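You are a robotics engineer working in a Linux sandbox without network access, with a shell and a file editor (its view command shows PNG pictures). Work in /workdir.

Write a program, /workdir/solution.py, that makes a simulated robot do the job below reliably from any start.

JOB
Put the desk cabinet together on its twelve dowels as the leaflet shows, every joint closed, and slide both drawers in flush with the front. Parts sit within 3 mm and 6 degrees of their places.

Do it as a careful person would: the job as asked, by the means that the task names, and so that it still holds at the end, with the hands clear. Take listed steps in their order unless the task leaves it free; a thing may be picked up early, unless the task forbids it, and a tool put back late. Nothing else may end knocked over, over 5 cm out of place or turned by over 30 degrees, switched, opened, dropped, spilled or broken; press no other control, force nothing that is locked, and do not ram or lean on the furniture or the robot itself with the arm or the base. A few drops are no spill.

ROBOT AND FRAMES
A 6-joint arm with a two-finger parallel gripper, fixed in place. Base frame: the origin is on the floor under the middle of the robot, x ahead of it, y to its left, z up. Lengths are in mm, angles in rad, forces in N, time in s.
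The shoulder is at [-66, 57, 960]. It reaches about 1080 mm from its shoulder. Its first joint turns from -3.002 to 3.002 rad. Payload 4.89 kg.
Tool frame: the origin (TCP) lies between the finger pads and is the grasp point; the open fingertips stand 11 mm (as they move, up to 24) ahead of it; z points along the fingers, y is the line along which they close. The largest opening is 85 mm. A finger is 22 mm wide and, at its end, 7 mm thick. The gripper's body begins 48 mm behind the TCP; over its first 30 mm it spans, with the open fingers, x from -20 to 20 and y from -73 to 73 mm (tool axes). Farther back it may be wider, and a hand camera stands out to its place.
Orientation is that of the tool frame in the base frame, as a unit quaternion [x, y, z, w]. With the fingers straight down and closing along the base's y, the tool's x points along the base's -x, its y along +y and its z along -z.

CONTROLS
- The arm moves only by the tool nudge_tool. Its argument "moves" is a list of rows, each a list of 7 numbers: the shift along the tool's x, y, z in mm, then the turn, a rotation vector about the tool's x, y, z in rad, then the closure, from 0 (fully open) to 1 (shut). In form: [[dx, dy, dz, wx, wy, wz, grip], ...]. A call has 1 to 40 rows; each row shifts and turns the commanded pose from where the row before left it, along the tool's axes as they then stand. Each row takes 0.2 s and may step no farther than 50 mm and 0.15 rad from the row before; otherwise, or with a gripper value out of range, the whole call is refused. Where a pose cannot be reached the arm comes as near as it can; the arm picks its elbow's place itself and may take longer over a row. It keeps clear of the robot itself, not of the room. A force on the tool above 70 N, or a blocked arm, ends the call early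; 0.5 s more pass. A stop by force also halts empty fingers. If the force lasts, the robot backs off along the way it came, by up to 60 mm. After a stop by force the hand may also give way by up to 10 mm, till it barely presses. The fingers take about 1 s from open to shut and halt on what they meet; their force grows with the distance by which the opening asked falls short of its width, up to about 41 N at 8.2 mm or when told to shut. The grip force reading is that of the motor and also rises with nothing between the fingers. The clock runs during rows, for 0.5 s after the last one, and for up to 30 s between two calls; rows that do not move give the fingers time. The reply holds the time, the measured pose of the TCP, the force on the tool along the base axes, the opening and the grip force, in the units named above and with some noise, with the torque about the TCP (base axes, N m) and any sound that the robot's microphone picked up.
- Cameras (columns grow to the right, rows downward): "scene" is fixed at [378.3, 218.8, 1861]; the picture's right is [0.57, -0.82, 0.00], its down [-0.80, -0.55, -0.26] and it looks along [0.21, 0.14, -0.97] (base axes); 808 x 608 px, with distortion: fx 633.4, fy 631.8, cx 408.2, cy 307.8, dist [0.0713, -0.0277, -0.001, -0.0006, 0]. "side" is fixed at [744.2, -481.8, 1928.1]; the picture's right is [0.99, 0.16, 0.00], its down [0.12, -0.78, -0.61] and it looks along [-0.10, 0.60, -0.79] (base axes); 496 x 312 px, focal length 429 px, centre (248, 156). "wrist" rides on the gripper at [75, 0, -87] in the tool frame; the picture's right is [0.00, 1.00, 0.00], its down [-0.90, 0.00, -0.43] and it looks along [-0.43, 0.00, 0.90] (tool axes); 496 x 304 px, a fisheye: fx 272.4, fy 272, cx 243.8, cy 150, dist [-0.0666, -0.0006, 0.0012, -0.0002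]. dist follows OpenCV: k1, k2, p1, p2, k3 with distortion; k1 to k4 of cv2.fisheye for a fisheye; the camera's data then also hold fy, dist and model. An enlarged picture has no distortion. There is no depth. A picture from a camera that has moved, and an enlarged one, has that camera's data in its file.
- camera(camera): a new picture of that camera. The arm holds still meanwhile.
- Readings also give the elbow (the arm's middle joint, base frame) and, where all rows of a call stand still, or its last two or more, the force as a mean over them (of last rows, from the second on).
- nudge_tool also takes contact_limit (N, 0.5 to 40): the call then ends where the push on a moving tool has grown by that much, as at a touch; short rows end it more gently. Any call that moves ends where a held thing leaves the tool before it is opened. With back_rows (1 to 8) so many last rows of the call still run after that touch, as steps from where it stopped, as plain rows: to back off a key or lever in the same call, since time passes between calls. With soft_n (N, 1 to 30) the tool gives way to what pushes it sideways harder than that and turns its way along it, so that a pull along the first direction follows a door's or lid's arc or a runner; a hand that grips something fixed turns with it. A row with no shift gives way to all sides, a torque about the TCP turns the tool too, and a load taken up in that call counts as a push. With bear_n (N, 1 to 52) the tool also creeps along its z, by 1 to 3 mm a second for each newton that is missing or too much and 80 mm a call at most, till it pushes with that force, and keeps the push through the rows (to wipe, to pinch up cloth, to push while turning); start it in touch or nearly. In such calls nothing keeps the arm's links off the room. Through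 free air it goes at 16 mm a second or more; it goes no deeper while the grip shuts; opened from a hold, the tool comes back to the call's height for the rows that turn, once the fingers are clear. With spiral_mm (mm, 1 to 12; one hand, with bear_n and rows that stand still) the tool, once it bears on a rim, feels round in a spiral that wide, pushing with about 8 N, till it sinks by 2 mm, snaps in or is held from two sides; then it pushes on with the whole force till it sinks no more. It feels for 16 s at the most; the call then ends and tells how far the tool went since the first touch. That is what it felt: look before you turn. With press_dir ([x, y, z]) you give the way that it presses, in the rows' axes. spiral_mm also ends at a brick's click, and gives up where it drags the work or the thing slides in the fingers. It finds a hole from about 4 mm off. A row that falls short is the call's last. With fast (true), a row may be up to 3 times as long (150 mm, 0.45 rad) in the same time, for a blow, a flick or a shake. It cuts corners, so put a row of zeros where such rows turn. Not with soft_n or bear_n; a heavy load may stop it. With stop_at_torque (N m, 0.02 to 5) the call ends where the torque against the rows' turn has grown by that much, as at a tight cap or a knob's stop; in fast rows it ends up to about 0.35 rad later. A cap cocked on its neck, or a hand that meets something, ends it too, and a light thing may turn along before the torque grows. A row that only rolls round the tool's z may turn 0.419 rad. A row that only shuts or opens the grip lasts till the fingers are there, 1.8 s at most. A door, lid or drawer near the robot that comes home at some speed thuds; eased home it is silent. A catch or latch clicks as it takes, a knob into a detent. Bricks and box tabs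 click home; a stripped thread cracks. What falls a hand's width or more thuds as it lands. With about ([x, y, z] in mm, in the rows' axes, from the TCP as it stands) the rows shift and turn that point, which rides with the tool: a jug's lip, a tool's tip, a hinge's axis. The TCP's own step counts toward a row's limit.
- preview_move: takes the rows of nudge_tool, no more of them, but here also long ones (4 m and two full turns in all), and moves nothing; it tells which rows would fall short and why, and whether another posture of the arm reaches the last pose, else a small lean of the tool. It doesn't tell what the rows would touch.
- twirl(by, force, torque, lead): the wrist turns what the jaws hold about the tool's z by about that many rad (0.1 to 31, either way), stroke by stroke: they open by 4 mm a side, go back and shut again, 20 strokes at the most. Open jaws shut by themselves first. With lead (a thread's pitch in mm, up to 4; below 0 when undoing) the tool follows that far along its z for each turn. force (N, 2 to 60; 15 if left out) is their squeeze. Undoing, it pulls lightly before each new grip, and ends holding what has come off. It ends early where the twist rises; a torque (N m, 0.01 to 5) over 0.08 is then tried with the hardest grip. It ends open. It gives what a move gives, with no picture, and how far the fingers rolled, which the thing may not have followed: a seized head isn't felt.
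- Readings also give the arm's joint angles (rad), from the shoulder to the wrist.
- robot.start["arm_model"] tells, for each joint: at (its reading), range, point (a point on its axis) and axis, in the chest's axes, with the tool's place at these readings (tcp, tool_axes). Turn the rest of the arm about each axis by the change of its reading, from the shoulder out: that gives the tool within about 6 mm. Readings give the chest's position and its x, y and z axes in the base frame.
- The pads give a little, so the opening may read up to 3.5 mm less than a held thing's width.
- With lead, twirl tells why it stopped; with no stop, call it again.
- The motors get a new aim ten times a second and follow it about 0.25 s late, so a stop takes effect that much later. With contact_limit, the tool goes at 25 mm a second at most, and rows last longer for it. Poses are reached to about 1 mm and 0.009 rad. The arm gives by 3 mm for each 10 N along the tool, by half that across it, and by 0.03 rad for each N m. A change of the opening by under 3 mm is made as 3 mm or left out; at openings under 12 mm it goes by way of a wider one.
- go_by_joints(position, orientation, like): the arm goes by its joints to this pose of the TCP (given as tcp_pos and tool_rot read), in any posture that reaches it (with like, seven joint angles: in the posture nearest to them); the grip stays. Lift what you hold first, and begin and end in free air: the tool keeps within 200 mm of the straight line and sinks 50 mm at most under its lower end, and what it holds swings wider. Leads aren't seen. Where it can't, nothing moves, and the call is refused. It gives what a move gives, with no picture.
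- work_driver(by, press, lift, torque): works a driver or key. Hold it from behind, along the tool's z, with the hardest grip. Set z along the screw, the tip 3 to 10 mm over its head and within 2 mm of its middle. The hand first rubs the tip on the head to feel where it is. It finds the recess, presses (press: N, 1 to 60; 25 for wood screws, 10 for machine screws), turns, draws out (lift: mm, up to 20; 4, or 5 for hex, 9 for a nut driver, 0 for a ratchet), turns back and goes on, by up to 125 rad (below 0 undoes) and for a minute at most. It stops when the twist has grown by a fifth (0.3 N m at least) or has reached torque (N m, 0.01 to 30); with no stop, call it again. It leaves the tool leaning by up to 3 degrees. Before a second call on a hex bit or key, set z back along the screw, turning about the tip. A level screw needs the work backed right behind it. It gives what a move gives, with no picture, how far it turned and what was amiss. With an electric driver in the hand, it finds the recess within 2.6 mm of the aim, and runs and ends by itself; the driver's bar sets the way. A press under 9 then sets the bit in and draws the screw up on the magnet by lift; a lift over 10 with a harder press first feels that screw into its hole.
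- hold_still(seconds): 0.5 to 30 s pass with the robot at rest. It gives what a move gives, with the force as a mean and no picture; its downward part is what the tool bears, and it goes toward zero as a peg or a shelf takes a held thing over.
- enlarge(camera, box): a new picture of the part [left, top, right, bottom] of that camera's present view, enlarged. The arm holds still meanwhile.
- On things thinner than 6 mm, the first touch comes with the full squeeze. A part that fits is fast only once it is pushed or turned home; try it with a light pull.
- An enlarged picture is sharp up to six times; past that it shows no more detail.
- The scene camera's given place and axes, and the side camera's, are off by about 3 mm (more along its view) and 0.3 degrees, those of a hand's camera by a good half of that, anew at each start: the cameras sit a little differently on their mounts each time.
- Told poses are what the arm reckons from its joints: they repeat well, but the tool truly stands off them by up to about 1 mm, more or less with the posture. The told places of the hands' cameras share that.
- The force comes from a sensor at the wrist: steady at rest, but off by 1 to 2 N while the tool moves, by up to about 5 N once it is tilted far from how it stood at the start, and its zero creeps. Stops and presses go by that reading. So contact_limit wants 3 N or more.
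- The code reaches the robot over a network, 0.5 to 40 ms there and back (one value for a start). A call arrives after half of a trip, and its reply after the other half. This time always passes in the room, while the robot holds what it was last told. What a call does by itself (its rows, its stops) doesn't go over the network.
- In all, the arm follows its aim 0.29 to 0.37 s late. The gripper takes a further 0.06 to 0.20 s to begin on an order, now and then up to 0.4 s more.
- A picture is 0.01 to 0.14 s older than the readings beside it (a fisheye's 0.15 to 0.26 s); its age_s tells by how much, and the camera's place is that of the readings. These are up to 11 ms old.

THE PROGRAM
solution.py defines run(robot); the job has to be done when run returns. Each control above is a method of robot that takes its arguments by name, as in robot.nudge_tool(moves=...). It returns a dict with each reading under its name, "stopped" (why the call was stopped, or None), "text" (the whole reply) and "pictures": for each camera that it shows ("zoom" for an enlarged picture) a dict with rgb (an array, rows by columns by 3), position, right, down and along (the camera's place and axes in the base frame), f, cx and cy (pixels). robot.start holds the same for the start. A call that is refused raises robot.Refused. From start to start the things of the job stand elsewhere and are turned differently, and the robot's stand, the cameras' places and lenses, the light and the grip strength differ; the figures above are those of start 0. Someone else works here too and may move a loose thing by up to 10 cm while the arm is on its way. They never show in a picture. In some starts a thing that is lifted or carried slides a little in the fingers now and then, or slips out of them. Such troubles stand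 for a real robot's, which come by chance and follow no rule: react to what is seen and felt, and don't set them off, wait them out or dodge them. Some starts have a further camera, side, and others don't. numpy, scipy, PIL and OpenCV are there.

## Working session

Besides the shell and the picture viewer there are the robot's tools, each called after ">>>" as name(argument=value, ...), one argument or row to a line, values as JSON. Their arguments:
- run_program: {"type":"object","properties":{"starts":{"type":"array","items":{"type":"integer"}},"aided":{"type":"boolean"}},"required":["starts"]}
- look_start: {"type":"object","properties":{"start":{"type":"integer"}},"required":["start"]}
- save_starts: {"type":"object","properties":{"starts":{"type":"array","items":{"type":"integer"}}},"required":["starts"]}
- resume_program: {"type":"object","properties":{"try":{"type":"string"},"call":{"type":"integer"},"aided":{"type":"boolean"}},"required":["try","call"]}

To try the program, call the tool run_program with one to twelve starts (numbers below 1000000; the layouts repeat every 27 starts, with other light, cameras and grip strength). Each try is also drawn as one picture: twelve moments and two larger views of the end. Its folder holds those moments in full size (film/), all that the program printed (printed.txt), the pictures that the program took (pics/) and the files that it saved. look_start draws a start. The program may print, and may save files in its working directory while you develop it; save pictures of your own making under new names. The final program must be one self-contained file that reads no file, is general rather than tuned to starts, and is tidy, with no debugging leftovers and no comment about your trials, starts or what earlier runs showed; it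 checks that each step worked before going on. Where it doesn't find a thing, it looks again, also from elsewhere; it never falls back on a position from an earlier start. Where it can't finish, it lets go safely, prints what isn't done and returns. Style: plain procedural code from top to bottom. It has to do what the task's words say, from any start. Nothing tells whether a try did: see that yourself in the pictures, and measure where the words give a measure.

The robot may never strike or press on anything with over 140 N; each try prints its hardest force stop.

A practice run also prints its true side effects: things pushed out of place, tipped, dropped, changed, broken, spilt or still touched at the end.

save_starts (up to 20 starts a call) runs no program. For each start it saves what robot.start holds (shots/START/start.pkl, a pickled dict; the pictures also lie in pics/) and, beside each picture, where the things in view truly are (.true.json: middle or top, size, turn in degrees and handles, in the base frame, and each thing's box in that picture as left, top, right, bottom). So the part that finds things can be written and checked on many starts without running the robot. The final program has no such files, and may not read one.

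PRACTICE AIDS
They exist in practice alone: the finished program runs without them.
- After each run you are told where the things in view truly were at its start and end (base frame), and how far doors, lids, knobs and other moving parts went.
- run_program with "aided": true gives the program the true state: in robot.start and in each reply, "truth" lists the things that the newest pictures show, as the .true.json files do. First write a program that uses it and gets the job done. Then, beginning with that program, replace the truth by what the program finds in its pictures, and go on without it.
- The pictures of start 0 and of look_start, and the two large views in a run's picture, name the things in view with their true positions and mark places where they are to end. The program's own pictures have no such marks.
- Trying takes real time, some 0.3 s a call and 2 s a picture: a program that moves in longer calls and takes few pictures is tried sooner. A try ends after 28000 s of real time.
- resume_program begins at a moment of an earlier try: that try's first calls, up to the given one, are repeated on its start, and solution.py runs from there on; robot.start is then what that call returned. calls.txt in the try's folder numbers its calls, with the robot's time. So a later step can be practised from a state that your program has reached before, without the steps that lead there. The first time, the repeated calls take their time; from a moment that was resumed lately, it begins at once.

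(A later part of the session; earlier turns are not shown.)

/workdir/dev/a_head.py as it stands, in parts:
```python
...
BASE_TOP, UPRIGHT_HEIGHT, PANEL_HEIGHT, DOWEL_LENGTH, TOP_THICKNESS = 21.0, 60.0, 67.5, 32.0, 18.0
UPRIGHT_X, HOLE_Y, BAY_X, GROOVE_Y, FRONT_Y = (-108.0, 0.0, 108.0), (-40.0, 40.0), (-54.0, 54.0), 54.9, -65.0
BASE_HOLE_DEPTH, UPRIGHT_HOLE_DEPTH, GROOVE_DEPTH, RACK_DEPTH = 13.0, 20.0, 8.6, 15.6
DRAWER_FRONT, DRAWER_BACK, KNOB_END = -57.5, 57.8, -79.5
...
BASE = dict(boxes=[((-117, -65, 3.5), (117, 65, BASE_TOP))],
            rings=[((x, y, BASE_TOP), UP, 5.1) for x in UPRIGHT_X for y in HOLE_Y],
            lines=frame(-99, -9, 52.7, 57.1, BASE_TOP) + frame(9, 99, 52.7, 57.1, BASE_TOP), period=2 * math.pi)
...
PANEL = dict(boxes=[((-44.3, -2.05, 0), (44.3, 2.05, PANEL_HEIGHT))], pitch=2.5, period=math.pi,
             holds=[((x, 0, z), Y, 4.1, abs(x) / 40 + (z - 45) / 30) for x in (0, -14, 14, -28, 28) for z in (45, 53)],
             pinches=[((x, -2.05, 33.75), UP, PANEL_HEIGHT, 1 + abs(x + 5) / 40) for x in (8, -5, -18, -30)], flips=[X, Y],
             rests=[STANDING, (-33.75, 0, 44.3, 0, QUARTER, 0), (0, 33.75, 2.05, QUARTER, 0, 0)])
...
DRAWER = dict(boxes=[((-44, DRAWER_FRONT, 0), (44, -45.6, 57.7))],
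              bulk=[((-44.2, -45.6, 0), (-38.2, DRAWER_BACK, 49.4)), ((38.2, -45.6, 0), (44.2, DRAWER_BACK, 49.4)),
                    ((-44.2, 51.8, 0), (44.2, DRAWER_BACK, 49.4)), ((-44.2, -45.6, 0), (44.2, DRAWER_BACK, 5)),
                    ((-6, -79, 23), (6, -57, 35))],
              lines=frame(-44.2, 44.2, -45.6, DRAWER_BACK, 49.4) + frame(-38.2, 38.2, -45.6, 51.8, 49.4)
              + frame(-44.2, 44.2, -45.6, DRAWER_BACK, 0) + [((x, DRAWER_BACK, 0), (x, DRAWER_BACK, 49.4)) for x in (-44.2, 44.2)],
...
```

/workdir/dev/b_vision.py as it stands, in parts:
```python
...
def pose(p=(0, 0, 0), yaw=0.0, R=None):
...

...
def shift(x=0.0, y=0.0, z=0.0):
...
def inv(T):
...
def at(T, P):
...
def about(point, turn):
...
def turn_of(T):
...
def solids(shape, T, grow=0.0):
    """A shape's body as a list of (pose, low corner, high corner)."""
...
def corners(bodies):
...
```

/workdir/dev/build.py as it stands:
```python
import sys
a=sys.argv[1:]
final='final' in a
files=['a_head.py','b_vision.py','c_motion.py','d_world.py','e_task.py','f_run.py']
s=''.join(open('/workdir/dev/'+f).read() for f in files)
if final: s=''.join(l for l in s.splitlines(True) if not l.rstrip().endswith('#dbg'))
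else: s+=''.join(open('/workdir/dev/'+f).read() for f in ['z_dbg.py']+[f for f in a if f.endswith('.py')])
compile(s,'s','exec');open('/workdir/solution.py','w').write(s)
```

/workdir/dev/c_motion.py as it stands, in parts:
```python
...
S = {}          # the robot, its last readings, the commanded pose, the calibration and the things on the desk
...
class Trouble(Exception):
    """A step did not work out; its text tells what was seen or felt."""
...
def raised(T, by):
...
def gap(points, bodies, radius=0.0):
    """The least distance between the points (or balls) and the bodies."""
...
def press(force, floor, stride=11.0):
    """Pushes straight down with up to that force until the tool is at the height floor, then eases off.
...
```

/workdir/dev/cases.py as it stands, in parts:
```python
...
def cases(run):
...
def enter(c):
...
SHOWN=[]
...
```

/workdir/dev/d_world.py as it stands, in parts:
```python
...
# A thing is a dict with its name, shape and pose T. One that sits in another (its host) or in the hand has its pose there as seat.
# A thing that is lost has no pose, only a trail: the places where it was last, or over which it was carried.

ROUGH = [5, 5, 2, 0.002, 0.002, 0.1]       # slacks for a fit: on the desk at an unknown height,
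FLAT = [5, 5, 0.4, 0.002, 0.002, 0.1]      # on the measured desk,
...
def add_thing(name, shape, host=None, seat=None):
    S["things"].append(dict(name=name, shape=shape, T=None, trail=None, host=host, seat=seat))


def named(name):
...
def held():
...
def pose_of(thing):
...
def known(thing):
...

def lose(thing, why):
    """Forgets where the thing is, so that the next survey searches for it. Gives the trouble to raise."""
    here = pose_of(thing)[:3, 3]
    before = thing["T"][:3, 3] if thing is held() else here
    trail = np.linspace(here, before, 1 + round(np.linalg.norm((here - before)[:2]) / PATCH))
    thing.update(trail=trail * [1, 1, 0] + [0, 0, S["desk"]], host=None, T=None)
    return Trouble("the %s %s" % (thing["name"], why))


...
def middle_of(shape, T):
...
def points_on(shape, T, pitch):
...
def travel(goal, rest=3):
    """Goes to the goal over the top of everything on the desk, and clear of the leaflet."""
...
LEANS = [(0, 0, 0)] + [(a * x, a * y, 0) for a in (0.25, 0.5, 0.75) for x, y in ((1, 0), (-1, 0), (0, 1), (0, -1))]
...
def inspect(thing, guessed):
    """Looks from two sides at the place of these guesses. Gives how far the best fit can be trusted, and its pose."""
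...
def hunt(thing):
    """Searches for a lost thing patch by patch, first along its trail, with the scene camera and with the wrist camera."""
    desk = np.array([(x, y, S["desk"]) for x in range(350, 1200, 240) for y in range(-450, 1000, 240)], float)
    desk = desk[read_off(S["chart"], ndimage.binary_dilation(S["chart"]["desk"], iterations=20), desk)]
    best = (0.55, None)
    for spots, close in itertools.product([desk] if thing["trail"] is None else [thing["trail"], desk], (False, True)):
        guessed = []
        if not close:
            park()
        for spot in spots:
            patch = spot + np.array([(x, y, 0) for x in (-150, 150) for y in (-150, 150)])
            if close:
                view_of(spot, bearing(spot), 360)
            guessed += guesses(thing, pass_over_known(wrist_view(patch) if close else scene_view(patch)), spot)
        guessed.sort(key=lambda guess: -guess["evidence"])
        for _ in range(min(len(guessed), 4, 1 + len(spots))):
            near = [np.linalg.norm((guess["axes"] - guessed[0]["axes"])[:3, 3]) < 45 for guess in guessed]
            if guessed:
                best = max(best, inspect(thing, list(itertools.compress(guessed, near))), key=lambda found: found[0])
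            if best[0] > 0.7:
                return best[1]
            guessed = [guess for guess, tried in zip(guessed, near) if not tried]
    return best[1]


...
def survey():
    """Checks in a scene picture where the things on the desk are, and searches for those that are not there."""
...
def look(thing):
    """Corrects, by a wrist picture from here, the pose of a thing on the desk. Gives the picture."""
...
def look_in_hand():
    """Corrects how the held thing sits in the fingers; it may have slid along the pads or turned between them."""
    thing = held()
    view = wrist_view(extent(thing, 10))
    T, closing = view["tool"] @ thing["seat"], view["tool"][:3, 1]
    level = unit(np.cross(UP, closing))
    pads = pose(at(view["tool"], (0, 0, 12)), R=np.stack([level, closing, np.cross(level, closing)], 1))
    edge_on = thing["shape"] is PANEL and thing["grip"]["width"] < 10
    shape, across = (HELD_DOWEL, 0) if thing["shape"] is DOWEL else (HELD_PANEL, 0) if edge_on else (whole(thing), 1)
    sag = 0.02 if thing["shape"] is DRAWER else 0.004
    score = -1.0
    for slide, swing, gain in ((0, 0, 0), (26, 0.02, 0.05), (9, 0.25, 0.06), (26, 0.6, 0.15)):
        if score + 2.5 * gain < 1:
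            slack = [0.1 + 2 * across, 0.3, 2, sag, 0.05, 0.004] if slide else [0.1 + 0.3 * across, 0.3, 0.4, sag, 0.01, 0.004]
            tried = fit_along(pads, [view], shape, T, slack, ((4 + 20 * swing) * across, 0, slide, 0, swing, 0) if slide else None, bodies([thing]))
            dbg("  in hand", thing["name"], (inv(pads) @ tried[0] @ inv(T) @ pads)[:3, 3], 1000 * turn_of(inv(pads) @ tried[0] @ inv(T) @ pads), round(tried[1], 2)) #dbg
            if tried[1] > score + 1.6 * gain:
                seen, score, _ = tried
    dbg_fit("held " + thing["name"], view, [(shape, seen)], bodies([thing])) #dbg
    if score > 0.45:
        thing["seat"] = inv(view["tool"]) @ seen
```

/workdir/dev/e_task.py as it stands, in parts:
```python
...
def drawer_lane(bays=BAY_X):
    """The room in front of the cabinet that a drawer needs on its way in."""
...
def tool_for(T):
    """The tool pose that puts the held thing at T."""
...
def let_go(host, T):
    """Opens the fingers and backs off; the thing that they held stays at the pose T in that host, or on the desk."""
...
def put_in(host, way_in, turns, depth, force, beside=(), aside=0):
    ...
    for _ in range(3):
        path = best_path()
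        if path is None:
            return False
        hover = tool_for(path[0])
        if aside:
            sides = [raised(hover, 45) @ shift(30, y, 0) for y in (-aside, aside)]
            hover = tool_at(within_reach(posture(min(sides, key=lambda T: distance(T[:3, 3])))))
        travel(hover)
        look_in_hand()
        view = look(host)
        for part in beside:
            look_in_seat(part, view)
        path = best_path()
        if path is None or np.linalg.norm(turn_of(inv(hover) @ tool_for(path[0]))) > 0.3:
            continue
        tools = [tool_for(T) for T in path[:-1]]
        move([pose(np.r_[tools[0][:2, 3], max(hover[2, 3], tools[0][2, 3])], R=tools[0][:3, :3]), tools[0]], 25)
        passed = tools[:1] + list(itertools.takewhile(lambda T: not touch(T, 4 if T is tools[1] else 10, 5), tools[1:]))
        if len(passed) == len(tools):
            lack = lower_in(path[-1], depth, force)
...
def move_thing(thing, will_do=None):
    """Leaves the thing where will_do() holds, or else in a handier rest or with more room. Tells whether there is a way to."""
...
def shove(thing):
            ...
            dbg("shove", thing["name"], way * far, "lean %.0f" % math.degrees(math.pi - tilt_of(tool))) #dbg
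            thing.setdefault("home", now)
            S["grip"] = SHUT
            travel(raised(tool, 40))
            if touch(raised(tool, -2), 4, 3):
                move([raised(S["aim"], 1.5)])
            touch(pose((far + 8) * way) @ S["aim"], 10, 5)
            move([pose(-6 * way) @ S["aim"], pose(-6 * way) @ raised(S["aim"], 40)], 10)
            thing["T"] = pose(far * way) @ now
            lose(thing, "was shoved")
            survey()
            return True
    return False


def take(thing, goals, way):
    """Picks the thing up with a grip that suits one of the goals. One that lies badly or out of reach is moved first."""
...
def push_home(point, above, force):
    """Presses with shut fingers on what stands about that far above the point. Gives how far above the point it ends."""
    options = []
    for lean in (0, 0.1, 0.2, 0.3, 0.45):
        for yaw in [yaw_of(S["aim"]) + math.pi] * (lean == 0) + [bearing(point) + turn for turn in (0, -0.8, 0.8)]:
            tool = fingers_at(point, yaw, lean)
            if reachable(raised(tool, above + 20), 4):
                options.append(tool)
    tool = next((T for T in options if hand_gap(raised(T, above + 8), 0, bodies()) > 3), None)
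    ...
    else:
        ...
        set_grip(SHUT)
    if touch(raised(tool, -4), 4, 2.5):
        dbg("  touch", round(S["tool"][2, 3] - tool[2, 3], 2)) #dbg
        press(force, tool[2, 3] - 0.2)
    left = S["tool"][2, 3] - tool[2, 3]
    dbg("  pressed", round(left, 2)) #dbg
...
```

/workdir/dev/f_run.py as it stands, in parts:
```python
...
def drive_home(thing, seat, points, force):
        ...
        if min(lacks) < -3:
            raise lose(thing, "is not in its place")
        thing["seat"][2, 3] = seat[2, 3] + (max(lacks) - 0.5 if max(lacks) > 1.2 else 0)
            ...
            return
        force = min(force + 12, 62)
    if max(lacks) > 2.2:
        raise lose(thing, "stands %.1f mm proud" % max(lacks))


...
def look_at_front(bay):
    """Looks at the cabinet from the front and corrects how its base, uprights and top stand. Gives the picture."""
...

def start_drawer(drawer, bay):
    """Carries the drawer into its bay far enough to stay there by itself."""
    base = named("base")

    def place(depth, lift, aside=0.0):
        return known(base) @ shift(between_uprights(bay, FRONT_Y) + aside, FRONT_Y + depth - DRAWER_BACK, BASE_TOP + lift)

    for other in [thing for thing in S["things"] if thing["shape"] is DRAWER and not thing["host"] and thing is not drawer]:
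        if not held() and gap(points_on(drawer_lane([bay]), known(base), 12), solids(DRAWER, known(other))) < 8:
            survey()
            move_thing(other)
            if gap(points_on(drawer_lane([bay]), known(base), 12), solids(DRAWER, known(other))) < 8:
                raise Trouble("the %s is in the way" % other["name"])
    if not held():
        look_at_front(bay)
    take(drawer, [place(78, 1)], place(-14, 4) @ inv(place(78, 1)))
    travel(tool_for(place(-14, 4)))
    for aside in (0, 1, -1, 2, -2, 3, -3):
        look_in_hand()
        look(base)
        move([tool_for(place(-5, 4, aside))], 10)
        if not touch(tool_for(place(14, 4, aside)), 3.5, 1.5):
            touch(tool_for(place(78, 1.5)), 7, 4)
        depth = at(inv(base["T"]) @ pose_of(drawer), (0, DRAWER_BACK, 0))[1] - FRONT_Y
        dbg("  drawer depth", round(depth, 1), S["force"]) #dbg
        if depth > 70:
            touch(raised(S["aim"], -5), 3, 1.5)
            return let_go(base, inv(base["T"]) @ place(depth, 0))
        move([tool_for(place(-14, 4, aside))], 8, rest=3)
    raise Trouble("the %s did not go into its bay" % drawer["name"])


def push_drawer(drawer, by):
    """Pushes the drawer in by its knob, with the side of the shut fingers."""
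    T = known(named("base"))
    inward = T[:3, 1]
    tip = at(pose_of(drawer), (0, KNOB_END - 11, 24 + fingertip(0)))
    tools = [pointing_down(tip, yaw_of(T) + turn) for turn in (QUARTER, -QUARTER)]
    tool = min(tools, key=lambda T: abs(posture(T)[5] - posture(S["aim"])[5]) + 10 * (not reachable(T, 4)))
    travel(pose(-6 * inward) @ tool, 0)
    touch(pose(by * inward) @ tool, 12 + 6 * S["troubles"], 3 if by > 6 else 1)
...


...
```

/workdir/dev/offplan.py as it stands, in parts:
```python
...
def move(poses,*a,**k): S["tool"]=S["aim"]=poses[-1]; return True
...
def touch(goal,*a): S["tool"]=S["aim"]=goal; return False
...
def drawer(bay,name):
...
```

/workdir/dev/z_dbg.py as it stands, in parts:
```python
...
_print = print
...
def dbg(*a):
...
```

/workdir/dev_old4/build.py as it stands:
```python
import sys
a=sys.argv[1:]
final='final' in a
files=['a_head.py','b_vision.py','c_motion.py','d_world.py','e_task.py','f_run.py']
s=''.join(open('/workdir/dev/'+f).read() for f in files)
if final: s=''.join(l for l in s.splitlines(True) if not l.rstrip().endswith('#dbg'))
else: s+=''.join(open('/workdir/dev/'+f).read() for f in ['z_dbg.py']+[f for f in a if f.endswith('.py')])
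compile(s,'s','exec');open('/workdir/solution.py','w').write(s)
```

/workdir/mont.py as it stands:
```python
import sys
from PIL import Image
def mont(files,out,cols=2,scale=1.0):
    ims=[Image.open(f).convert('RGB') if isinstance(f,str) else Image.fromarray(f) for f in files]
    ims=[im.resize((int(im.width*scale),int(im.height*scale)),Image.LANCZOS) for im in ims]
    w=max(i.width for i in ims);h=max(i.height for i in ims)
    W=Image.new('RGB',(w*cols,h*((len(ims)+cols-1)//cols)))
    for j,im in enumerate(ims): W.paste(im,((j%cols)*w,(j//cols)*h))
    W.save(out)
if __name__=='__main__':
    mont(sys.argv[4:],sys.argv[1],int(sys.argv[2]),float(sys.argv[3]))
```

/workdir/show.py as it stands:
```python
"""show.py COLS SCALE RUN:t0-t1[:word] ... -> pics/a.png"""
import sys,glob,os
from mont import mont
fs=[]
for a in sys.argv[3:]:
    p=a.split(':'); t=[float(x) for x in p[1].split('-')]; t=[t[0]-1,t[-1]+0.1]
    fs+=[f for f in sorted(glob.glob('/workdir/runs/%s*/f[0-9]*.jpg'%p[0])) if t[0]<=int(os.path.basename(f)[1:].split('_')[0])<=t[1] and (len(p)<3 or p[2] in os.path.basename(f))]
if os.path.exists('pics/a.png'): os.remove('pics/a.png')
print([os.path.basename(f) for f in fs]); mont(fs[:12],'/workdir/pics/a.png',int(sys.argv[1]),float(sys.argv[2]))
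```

```bash
cd /workdir && ls runs/023_start9 | grep -v "^f[0-9]\|^state" ; awk '{ if ($0 ~ /52[5-9]\.|53[0-9]\./) print }' runs/023_start9/calls.txt | cut -c1-250 | head -20; python3 show.py 3 0.85 023_start9:511-511 023_start9:568-568 023_start9:700-706
```

```text
calls.txt
cases.pkl
film
film.png
log.txt
pics
printed.txt
solution.py
299 525.6 s nudge_tool
300 527.7 s nudge_tool
301 529.6 s nudge_tool
302 530.7 s nudge_tool
303 531.6 s nudge_tool
304 532.9 s nudge_tool
305 535.0 s nudge_tool
306 536.9 s nudge_tool
307 537.8 s nudge_tool
308 538.9 s nudge_tool
['f0511_036_held_back_panel_1.jpg', 'f0511_037_base.jpg', 'f0568_039_inspect_back_panel_1.jpg', 'f0568_040_inspect_back_panel_1.jpg', 'f0699_064_inspect_back_panel_1.jpg', 'f0699_065_inspect_back_panel_1.jpg', 'f0706_066_back_panel_1.jpg']
```

View /workdir/pics/a.png

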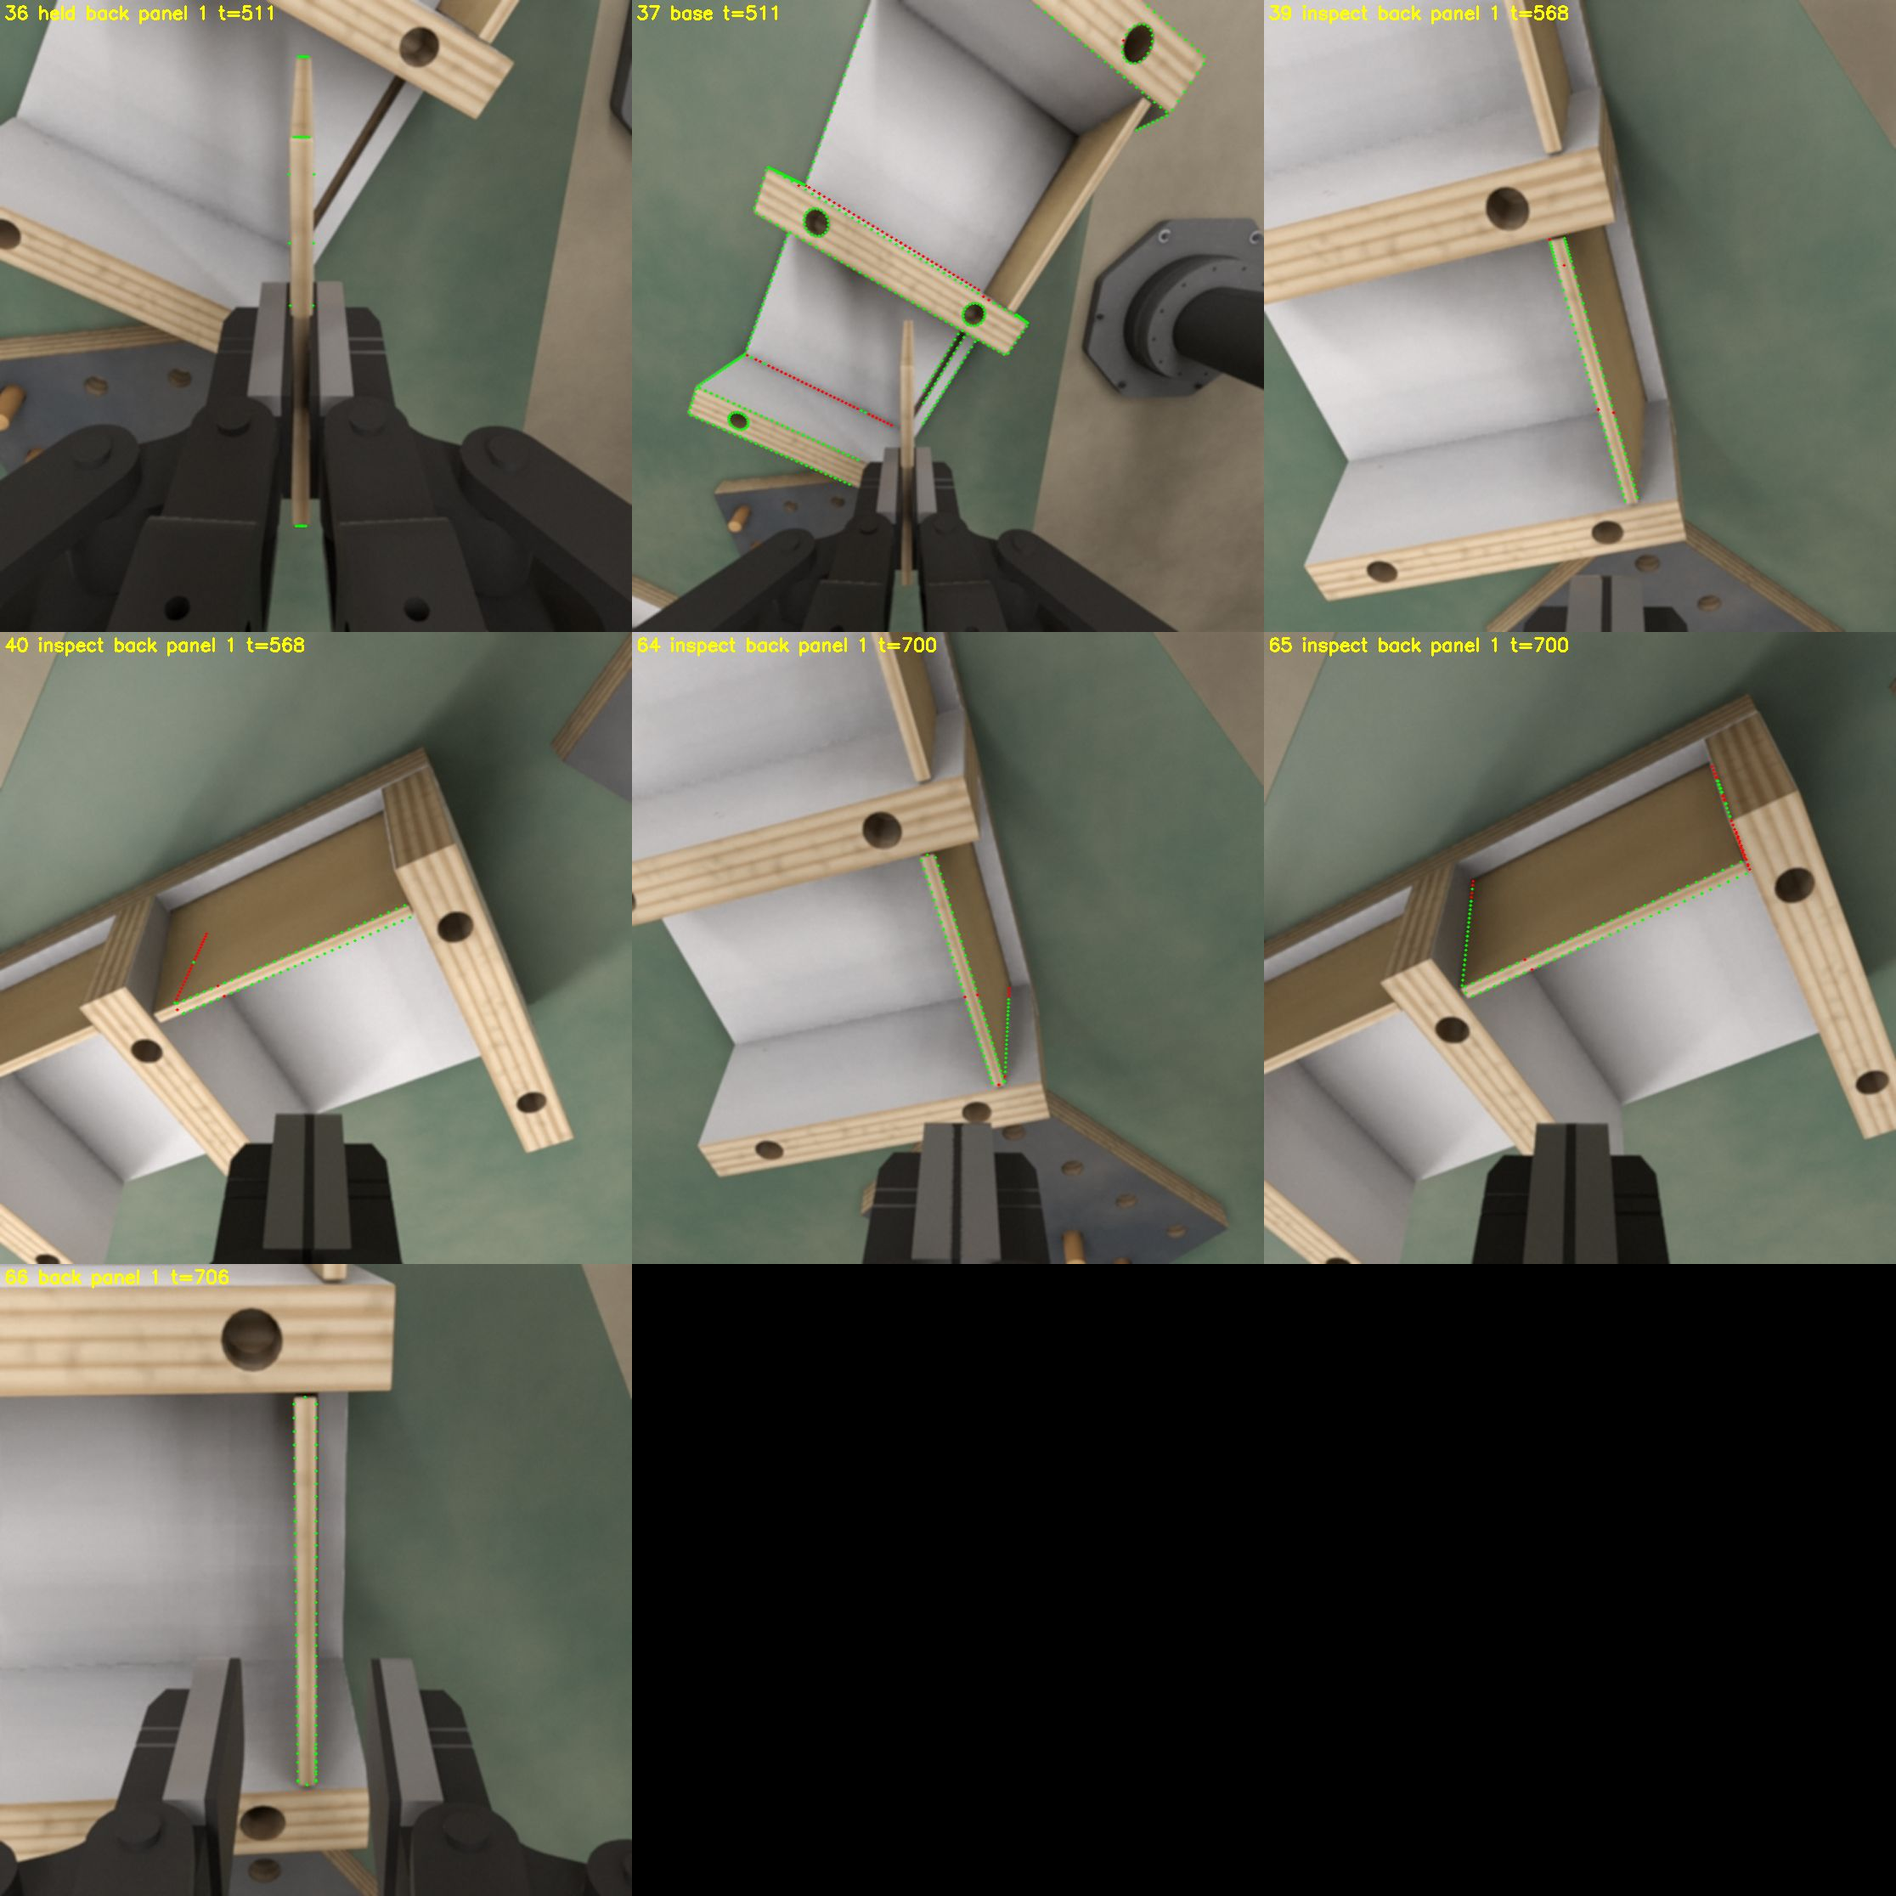

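```bash
cd /workdir && cp -r dev dev_old5 && python3 - <<'E'
def sub(f,a,b):
    s=open('dev/'+f).read(); assert s.count(a)==1,(f,a,s.count(a)); open('dev/'+f,'w').write(s.replace(a,b))
# last pose
sub('d_world.py','''# A thing that is lost has no pose, only a trail: the places where it was last, or over which it was carried.
''','''# A thing that is lost has no pose, only a trail: the places where it was last, or over which it was carried.
# If the hand itself left it somewhere, it also has the pose that was meant for it.
''')
sub('d_world.py','''T=None, trail=None, host=host, seat=seat))''','''T=None, trail=None, meant=None, host=host, seat=seat))''')
sub('d_world.py','''def lose(thing, why):
''','''def lose(thing, why, meant=None):
''')
sub('d_world.py','''[0, 0, S["desk"]], host=None, T=None)
    return Trouble''','''[0, 0, S["desk"]], meant=meant, host=None, T=None)
    return Trouble''')
sub('d_world.py','''    """Searches for a lost thing patch by patch, first along its trail, with the scene camera and with the wrist camera."""
''','''    """Searches for a lost thing where it was left, then patch by patch, first along its trail, with both cameras."""
    if thing["meant"] is not None:
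        middle = middle_of(thing["shape"], thing["meant"])
        sure, T = inspect(thing, [dict(T=about(middle, 0.6 * np.array(lean)) @ thing["meant"], axes=pose(middle)) for lean in LEANS[:5]])
        if sure > 0.6:
            return T
''')
sub('f_run.py','''raise lose(thing, "is not in its place")''','''raise lose(thing, "is not in its place", known(base) @ seat)''')
sub('f_run.py','''raise lose(thing, "stands %.1f mm proud" % max(lacks))''','''raise lose(thing, "stands %.1f mm proud" % max(lacks), known(thing))''')
sub('f_run.py','''force = min(force + 12, 62)''','''force = min(1.25 * force, 62)''')
sub('e_task.py','''            thing["T"] = pose(far * way) @ now
            lose(thing, "was shoved")
''','''            thing["T"] = pose(far * way) @ now
            lose(thing, "was shoved")
''')
sub('e_task.py','''    if touch(raised(tool, -4), 4, 2.5):
        dbg("  touch", round(S["tool"][2, 3] - tool[2, 3], 2)) #dbg
        press(force, tool[2, 3] - 0.2)
''','''    if touch(raised(tool, -4), 4, 2) and S["tool"][2, 3] > tool[2, 3] + 0.6:
        dbg("  touch", round(S["tool"][2, 3] - tool[2, 3], 2)) #dbg
        press(force, tool[2, 3] - 0.2)
''')
E
python3 dev/build.py && cat > /tmp/h.py <<'E'
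exec(open('/workdir/dev/cases.py').read())
def view_of(*a): pass
for run,t0,name,bay,dz in (("023_start13",648,"back panel 2",-54,5),("023_start9",568,"back panel 1",54,0),("023_start9",699,"back panel 1",54,0),("023_start9",699,"back panel 1",54,-200),("023_start13",648,"back panel 2",54,0)):
    cs=[c for c in cases(run) if c["caller"]=="inspect" and t0-14<c["t"]<t0+1.5][-2:]
    views=[enter(c) for c in cs]; it=iter(views); wrist_view=lambda *a: next(it)
    thing=named(name); meant=named("base")["T"]@shift(bay,GROOVE_Y-(25 if dz==-200 else 0),BASE_TOP-GROOVE_DEPTH+max(dz,0))
    middle=middle_of(PANEL,meant)
    sure,T=inspect(thing,[dict(T=about(middle,0.6*np.array(lean))@meant,axes=pose(middle)) for lean in LEANS[:5]])
    d=inv(named("base")["T"])@T
    _print(run,[round(c["t"]) for c in cs],round(sure,2),d[:3,3],turn_of(d)*1000)
mont(SHOWN[:6],'/workdir/pics/a.png',3,0.8)
E
cd dev && python3 /tmp/h.py
```

```text
Traceback (most recent call last):
  File "/tmp/h.py", line 8, in <module>
    sure,T=inspect(thing,[dict(T=about(middle,0.6*np.array(lean))@meant,axes=pose(middle)) for lean in LEANS[:5]])
           ~~~~~~~^^^^^^^^^^^^^^^^^^^^^^^^^^^^^^^^^^^^^^^^^^^^^^^^^^^^^^^^^^^^^^^^^^^^^^^^^^^^^^^^^^^^^^^^^^^^^^^^
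  File "/workdir/solution.py", line 1028, in inspect
    view_of(spot, bearing(spot) + turn, 250)
                  ~~~~~~~^^^^^^
  File "/workdir/solution.py", line 533, in bearing
    return math.atan2(*outward(p)[1::-1])
                       ~~~~~~~^^^
  File "/workdir/solution.py", line 525, in outward
    return unit((np.asarray(p) - S["shoulder"]) * [1, 1, 0])
                                 ~^^^^^^^^^^^^
KeyError: 'shoulder'
```

```bash
cd /workdir/dev && echo 'learn_arm(pickle.load(open("/workdir/shots/1/start.pkl","rb")))' >> cases.py && python3 /tmp/h.py
```

```text
[649]     inspected back panel 2 [787.5 354.8 791.9] [-9.3  0.  99.6] 0.64 0.54 [42, 42, 54, 53, 41]
023_start13 [644, 649] 0.54 [-56.9  55.8  18.2] [ 0.4 93.4 -1.9]
[568]     inspected back panel 1 [556.6 416.6 785.9] [ 0.2  7.4 99.7] 0.84 0.75 [93, 78, 95, 94, 32]
023_start9 [563, 568] 0.75 [53.9 55.4 11.9] [73.6 -2.   5.2]
[700]     inspected back panel 1 [556.4 416.9 786.2] [-0.5  7.5 99.7] 0.8 0.71 [89, 88, 89, 89, 7]
023_start9 [695, 700] 0.71 [53.9 55.4 12.2] [75.   5.4  1.3]
[700]     inspected back panel 1 [569.7 421.6 775.5] [ -0.4 -15.8  98.7] 0.54 0.54 [32, 31, 35, -52, 31]
023_start9 [695, 700] 0.54 [55.  33.5  1.8] [-158.9    3.7    2.4]
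[649]     inspected back panel 2 [861.  276.9 773.8] [-4.6  0.8 99.9] 0.42 0.21 [6, 1, 0, -3, -4]
023_start13 [644, 649] 0.21 [53.3 59.9  0. ] [ 0.   0.  33.5]
```

View /workdir/pics/a.png

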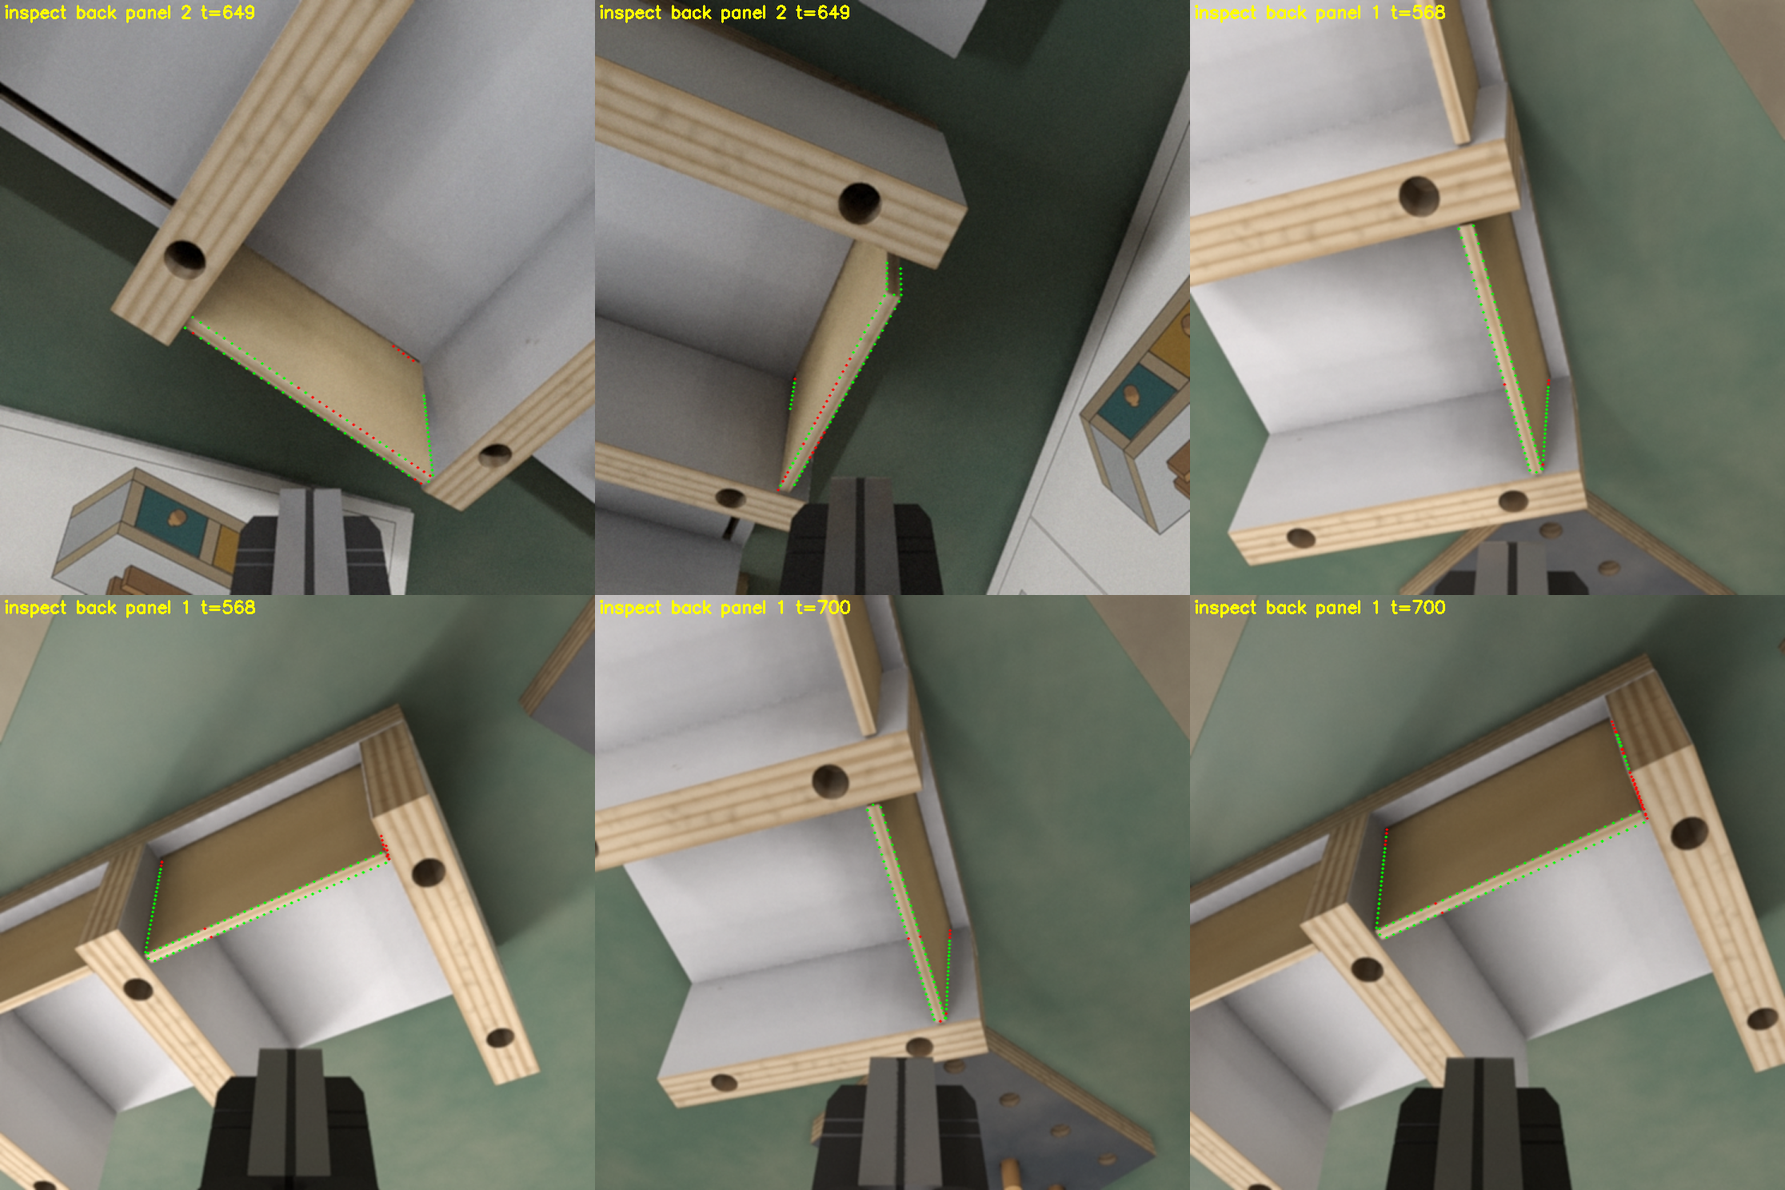

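```bash
cd /workdir && python3 - <<'E'
def sub(f,a,b):
    s=open('dev/'+f).read(); assert s.count(a)==1,(f,a,s.count(a)); open('dev/'+f,'w').write(s.replace(a,b))
sub('d_world.py','if sure > 0.6:','if sure > 0.48:')
sub('d_world.py','''    best = (0.55, None)
''','''    best = (0.55 if S["troubles"] < 3 else 0.45, None)
''')
sub('d_world.py','''    """Corrects how the held thing sits in the fingers; it may have slid along the pads or turned between them."""''',
'''    """Corrects how the held thing sits in the fingers; it may have slid along the pads or turned between them.

    Tells whether a panel has done so, which is seen edge-on, so that the correction is in doubt."""''')
sub('d_world.py','''    if score > 0.45:
        thing["seat"] = inv(view["tool"]) @ seen
''','''    if score > 0.45:
        thing["seat"] = inv(view["tool"]) @ seen
    return edge_on and (score <= 0.45 or np.abs(corners(solids(PANEL, seen)) - corners(solids(PANEL, T))).max() > 2.5)
''')
sub('e_task.py','''        travel(hover)
        look_in_hand()
        view = look(host)
''','''        travel(hover)
        if look_in_hand() and host["shape"] is BASE and S["troubles"] < 4 and move_thing(thing):
            raise lose(thing, "slid in the fingers and was put back, to be taken anew", known(thing))
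        view = look(host)
''')
a=open('dev/f_run.py').read()
i,j=a.index('def start_drawer'),a.index('def push_drawer')
a=a[:i]+'''def start_drawer(drawer, bay):
    """Carries the drawer into its bay far enough to stay there by itself.

    The uprights have play and may leave the bay too narrow, so one back corner goes in first and pushes its upright aside."""
    base = named("base")

    def place(depth, lift=4, aside=0, side=0):
        askew = about((44.2 * side, DRAWER_BACK, 0), (0, 0, 0.1 * side))
        return known(base) @ shift(bay + aside * side, FRONT_Y + depth - DRAWER_BACK, BASE_TOP + lift) @ askew

    def reached():
        return at(inv(known(base)) @ pose_of(drawer), (0, DRAWER_BACK, 0))[1] - FRONT_Y

    for other in [thing for thing in S["things"] if thing["shape"] is DRAWER and not thing["host"] and thing is not drawer]:
        if not held() and gap(points_on(drawer_lane([bay]), known(base), 12), solids(DRAWER, known(other))) < 16:
            survey()
            move_thing(other)
            if gap(points_on(drawer_lane([bay]), known(base), 12), solids(DRAWER, known(other))) < 8:
                raise Trouble("the %s is in the way" % other["name"])
    if not held():
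        look_at_front(bay)
    take(drawer, [place(78, 1)], place(-14) @ inv(place(78, 1)))
    travel(tool_for(place(-14)))
    for side in np.sign(bay) * np.array([-1, 1, -1]):
        look_in_hand()
        look(base)
        move([tool_for(place(-6, 4, -3, side))], 10)
        if not touch(tool_for(place(4.4, 4, -3, side)), 3.5, 1.5):
            touch(tool_for(place(4.4, 4, 2.5, side)), 4, 1)
            dbg("  corner", (inv(place(4.4, 4, 0, side)) @ pose_of(drawer))[:3, 3], S["force"]) #dbg
            touch(pose(13 * pose_of(drawer)[:3, 1]) @ S["aim"], 5, 1.5)
            move([S["aim"]], rest=2)
            look(base)
        dbg("  drawer depth", round(reached(), 1), S["force"]) #dbg
        if reached() > 9.5:
            touch(tool_for(place(20)), 9, 2)
            touch(tool_for(place(78, 1.5)), 7, 4)
        dbg("  drawer depth", round(reached(), 1), S["force"]) #dbg
        if reached() > 70:
            touch(raised(S["aim"], -5), 3, 1.5)
            return let_go(base, inv(base["T"]) @ place(reached(), 0))
        move([pose(-(reached() + 14) * pose_of(drawer)[:3, 1]) @ S["aim"], tool_for(place(-14))], 8, rest=3)
    raise Trouble("the %s did not go into its bay" % drawer["name"])


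'''+a[j:]
open('dev/f_run.py','w').write(a)
E
cat dev/res.py; python3 dev/build.py; python3 dev/res.py 023_start10 22; ls runs/023_start13/state*
```

```text
import sys,glob,re
run=glob.glob('/workdir/runs/%03d_*'%int(sys.argv[1]))
run=[r for r in run if len(sys.argv)<4 or r.endswith('start'+sys.argv[3])][0]
f=sorted(glob.glob(run+'/state%02d_*.pkl'%int(sys.argv[2])))[-1]
t=float(re.search(r'_([\d.]+)\.pkl',f).group(1))
calls=[l.split() for l in open(run+'/calls.txt') if l[0].isdigit()]
c=[c for c in calls if abs(float(c[1])-t)<0.051][-1]
open('/workdir/dev/resume.txt','w').write(f)
print(run.split('/')[-1],'call',c)
runs/023_start13/state00_0.0.pkl
runs/023_start13/state01_49.0.pkl
runs/023_start13/state02_100.4.pkl
runs/023_start13/state03_161.4.pkl
runs/023_start13/state04_217.3.pkl
runs/023_start13/state05_302.4.pkl
runs/023_start13/state06_336.5.pkl
runs/023_start13/state07_382.6.pkl
runs/023_start13/state08_430.1.pkl
runs/023_start13/state09_430.1.pkl
runs/023_start13/state10_481.0.pkl
runs/023_start13/state11_515.1.pkl
runs/023_start13/state12_515.1.pklTraceback (most recent call last):
  File "/workdir/dev/res.py", line 2, in <module>
    run=glob.glob('/workdir/runs/%03d_*'%int(sys.argv[1]))
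                                         ~~~^^^^^^^^^^^^^
ValueError: invalid literal for int() with base 10: '023_start10'
```

```bash
cd /workdir && python3 dev/res.py 23 22 10
```

```text
023_start10 call ['500', '874.5', 's', 'enlarge']
```

>>> resume_program(
  try="023_start10",
  call=500,
  aided=true,
)

```text
start 10: the program ran to its end; ended at 1011 s after 68 calls; force stops 0; side effects: none; picture: runs/024_start10/film.png
truly, at the start (base frame, mm): cabinet base middle [664.0, 486.0, 750.0], turned 156.0 degrees; beech dowel middle [308.0, 567.0, 762.0], turned -42.0 degrees; beech dowel middle [338.0, 540.0, 762.0], turned -42.0 degrees; beech dowel middle [367.0, 514.0, 762.0], turned -42.0 degrees; beech dowel middle [397.0, 487.0, 762.0], turned -42.0 degrees; beech dowel middle [335.0, 597.0, 762.0], turned -42.0 degrees; beech dowel middle [364.0, 570.0, 762.0], turned -42.0 degrees; beech dowel middle [394.0, 543.0, 762.0], turned -42.0 degrees; beech dowel middle [424.0, 516.0, 762.0], turned -42.0 degrees; beech dowel middle [362.0, 627.0, 762.0], turned -42.0 degrees; beech dowel middle [391.0, 600.0, 762.0], turned -42.0 degrees; beech dowel middle [421.0, 573.0, 762.0], turned -42.0 degrees; beech dowel middle [451.0, 546.0, 762.0], turned -42.0 degrees; cabinet upright middle [854.0, -10.0, 770.0], turned 44.0 degrees; cabinet upright middle [756.0, 121.0, 770.0], turned -15.0 degrees; cabinet upright middle [523.0, 356.0, 770.0], turned -114.0 degrees
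truly, at the end (base frame, mm): cabinet base middle [636.0, 426.0, 750.0], turned -177.0 degrees; beech dowel middle [638.0, 387.0, 764.0], turned -51.0 degrees; beech dowel middle [635.0, 467.0, 764.0], turned -31.0 degrees; beech dowel middle [746.0, 391.0, 764.0], turned -54.0 degrees; beech dowel middle [742.0, 471.0, 764.0], turned -31.0 degrees; beech dowel middle [746.0, 391.0, 817.0], turned -87.0 degrees; beech dowel middle [743.0, 471.0, 817.0], turned -56.0 degrees; beech dowel middle [530.0, 382.0, 764.0], turned -33.0 degrees; beech dowel middle [527.0, 462.0, 764.0], turned -31.0 degrees; beech dowel middle [530.0, 382.0, 817.0], turned -54.0 degrees; beech dowel middle [527.0, 462.0, 817.0], turned -55.0 degrees; beech dowel middle [638.0, 387.0, 817.0], turned -91.0 degrees; beech dowel middle [635.0, 466.0, 817.0], turned -55.0 degrees; cabinet upright middle [528.0, 422.0, 791.0], turned -178.0 degrees; cabinet upright middle [744.0, 431.0, 791.0], turned 2.0 degrees; cabinet upright middle [636.0, 427.0, 791.0], turned 2.0 degrees
[1011] The cabinet is together and both drawers are in.
[1011] TRUE beech dowel 12 ['24', '77']
[1011] TRUE cabinet base (0 -0 10 y0 t0)
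[1011] TRUE cabinet upright (108 -1 51 y-1 t0) (-0 -1 51 y-1 t0) (-108 -0 51 y-1 t0)
```

```bash
cd /workdir && cut -c1-210 runs/024_start10/log.txt | grep -v "check \|seat upright\|seat top" | head -70; python3 show.py 3 0.7 024_start10:945-975
```

```text
[874] === step 22 drawer (54.0,) real 1218 cpu 1
[879]   look base [ 0.8 -0.1 -0.1] -3 0.86
[879]   look base [ 0.8 -0.1 -0.1] -3 0.86
[879]   base alone [ 0.1  0.  -0.1] -2 0.9
[888] move teal drawer from [1028.2  338.5  739.7] to [860.  360.  739.7] [0. 0. 1.] None
[888] pick teal drawer lean 30 room 8.0 [ 12.  -51.5  64.8]  
[902]   look teal drawer [-1.4 -0.4 -0.1] 0 0.97
[906]   gripped 11.9 [ 1.7 -0.1  0.5]
[922]   in hand teal drawer [-0.3 -0.1  0.3] [-0.8 -4.7  1.8] 0.98
[928] pick teal drawer lean 10 room 3.8 [  4.2 -51.5  70.6]  
[938]   look teal drawer [ 0.1 -0.3 -0.1] -5 0.93
[943]   gripped 11.9 [ 0.1 -0.2  0.3]
[949]   in hand teal drawer [ 0.  -0.1 -0.1] [0.3 1.2 0.4] 0.91
[949]   look base [-1.  -0.4  0.3] -14 0.63
[949]   look base [-0.6 -0.2  0.3] -2 0.72
[949]   look base [-0.6 -0.2  0.3] -2 0.72
[955]   corner [-1.4 -0.1  0.7] [-1.6  0.7 -0.3]
[959]   look base [ 0.2 -0.5 -0.5] 0 0.7
[959]   look base [ 2.2 -0.4 -0.5] 2 0.71
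[959]   look base [ 2.2 -0.4 -0.5] 2 0.71
[959]   drawer depth 12.3 [ 0.7 -0.1 -0.9]
[967]   drawer depth 77.9 [ 0.5 -0.2 -0.8]
[978]   look base [0.4 1.2 0.4] -7 0.88
[978]   look base [0.4 1.1 0.4] -6 0.88
[978]   base alone [ 0.5  0.2 -0. ] 8 0.84
[978]   seat teal drawer [ 0.4  1.6 -0.3] [ 4.1  0.2 -5.4] 0.87
[978]   proud 35.87
[988]   look base [-0.2 -0.4 -0.3] 1 0.91
[988]   look base [-0.2 -0.4 -0.3] 1 0.91
[988]   base alone [-0.4 -0.  -0.1] 0 0.85
[988]   seat teal drawer [ 0.3 -1.1 -0.5] [ 6.8 -0.8  1.1] 0.91
[988]   proud 4.92
[997]   look base [0.2 0.2 0.1] -3 0.89
[997]   look base [0.2 0.2 0.1] -3 0.89
[997]   base alone [-0.1  0.2 -0.2] 3 0.85
[997]   seat teal drawer [-0.  -0.8 -0.1] [ 2.  -0.1 -0.8] 0.95
[997]   proud 0.66
[997] === step 23 put the rack back () real 1401 cpu 5
[999]   look base [-0.4 -0.1 -0.3] 0 0.86
[999]   look base [-0.4 -0.1 -0.3] 0 0.86
[999]   base alone [-0.  -0.  -0.1] 4 0.84
[999]   seat yellow drawer [ 0.1  0.  -0.2] [-1.   0.6 -4.9] 0.92
[999]   proud 0.13
[1002]   look base [ 0.2  0.2 -0.1] -3 0.88
[1002]   look base [ 0.2  0.2 -0.1] -3 0.88
[1002]   base alone [ 0.   0.  -0.1] -1 0.88
[1002]   seat teal drawer [-0.1  0.1 -0.1] [ 0.7 -0.6 -0.7] 0.94
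[1002]   proud 0.56
[1002] === step 25 clear the hand () real 1406 cpu 6
[1011] !!!! The cabinet is together and both drawers are in.
[1011] !!!! TRUE beech dowel 12 ['24', '77']
[1011] !!!! TRUE cabinet base (0 -0 10 y0 t0)
[1011] !!!! TRUE cabinet upright (108 -1 51 y-1 t0) (-0 -1 51 y-1 t0) (-108 -0 51 y-1 t0)
['f0949_005_held_teal_drawer.jpg', 'f0949_006_base.jpg', 'f0959_007_base.jpg']
```

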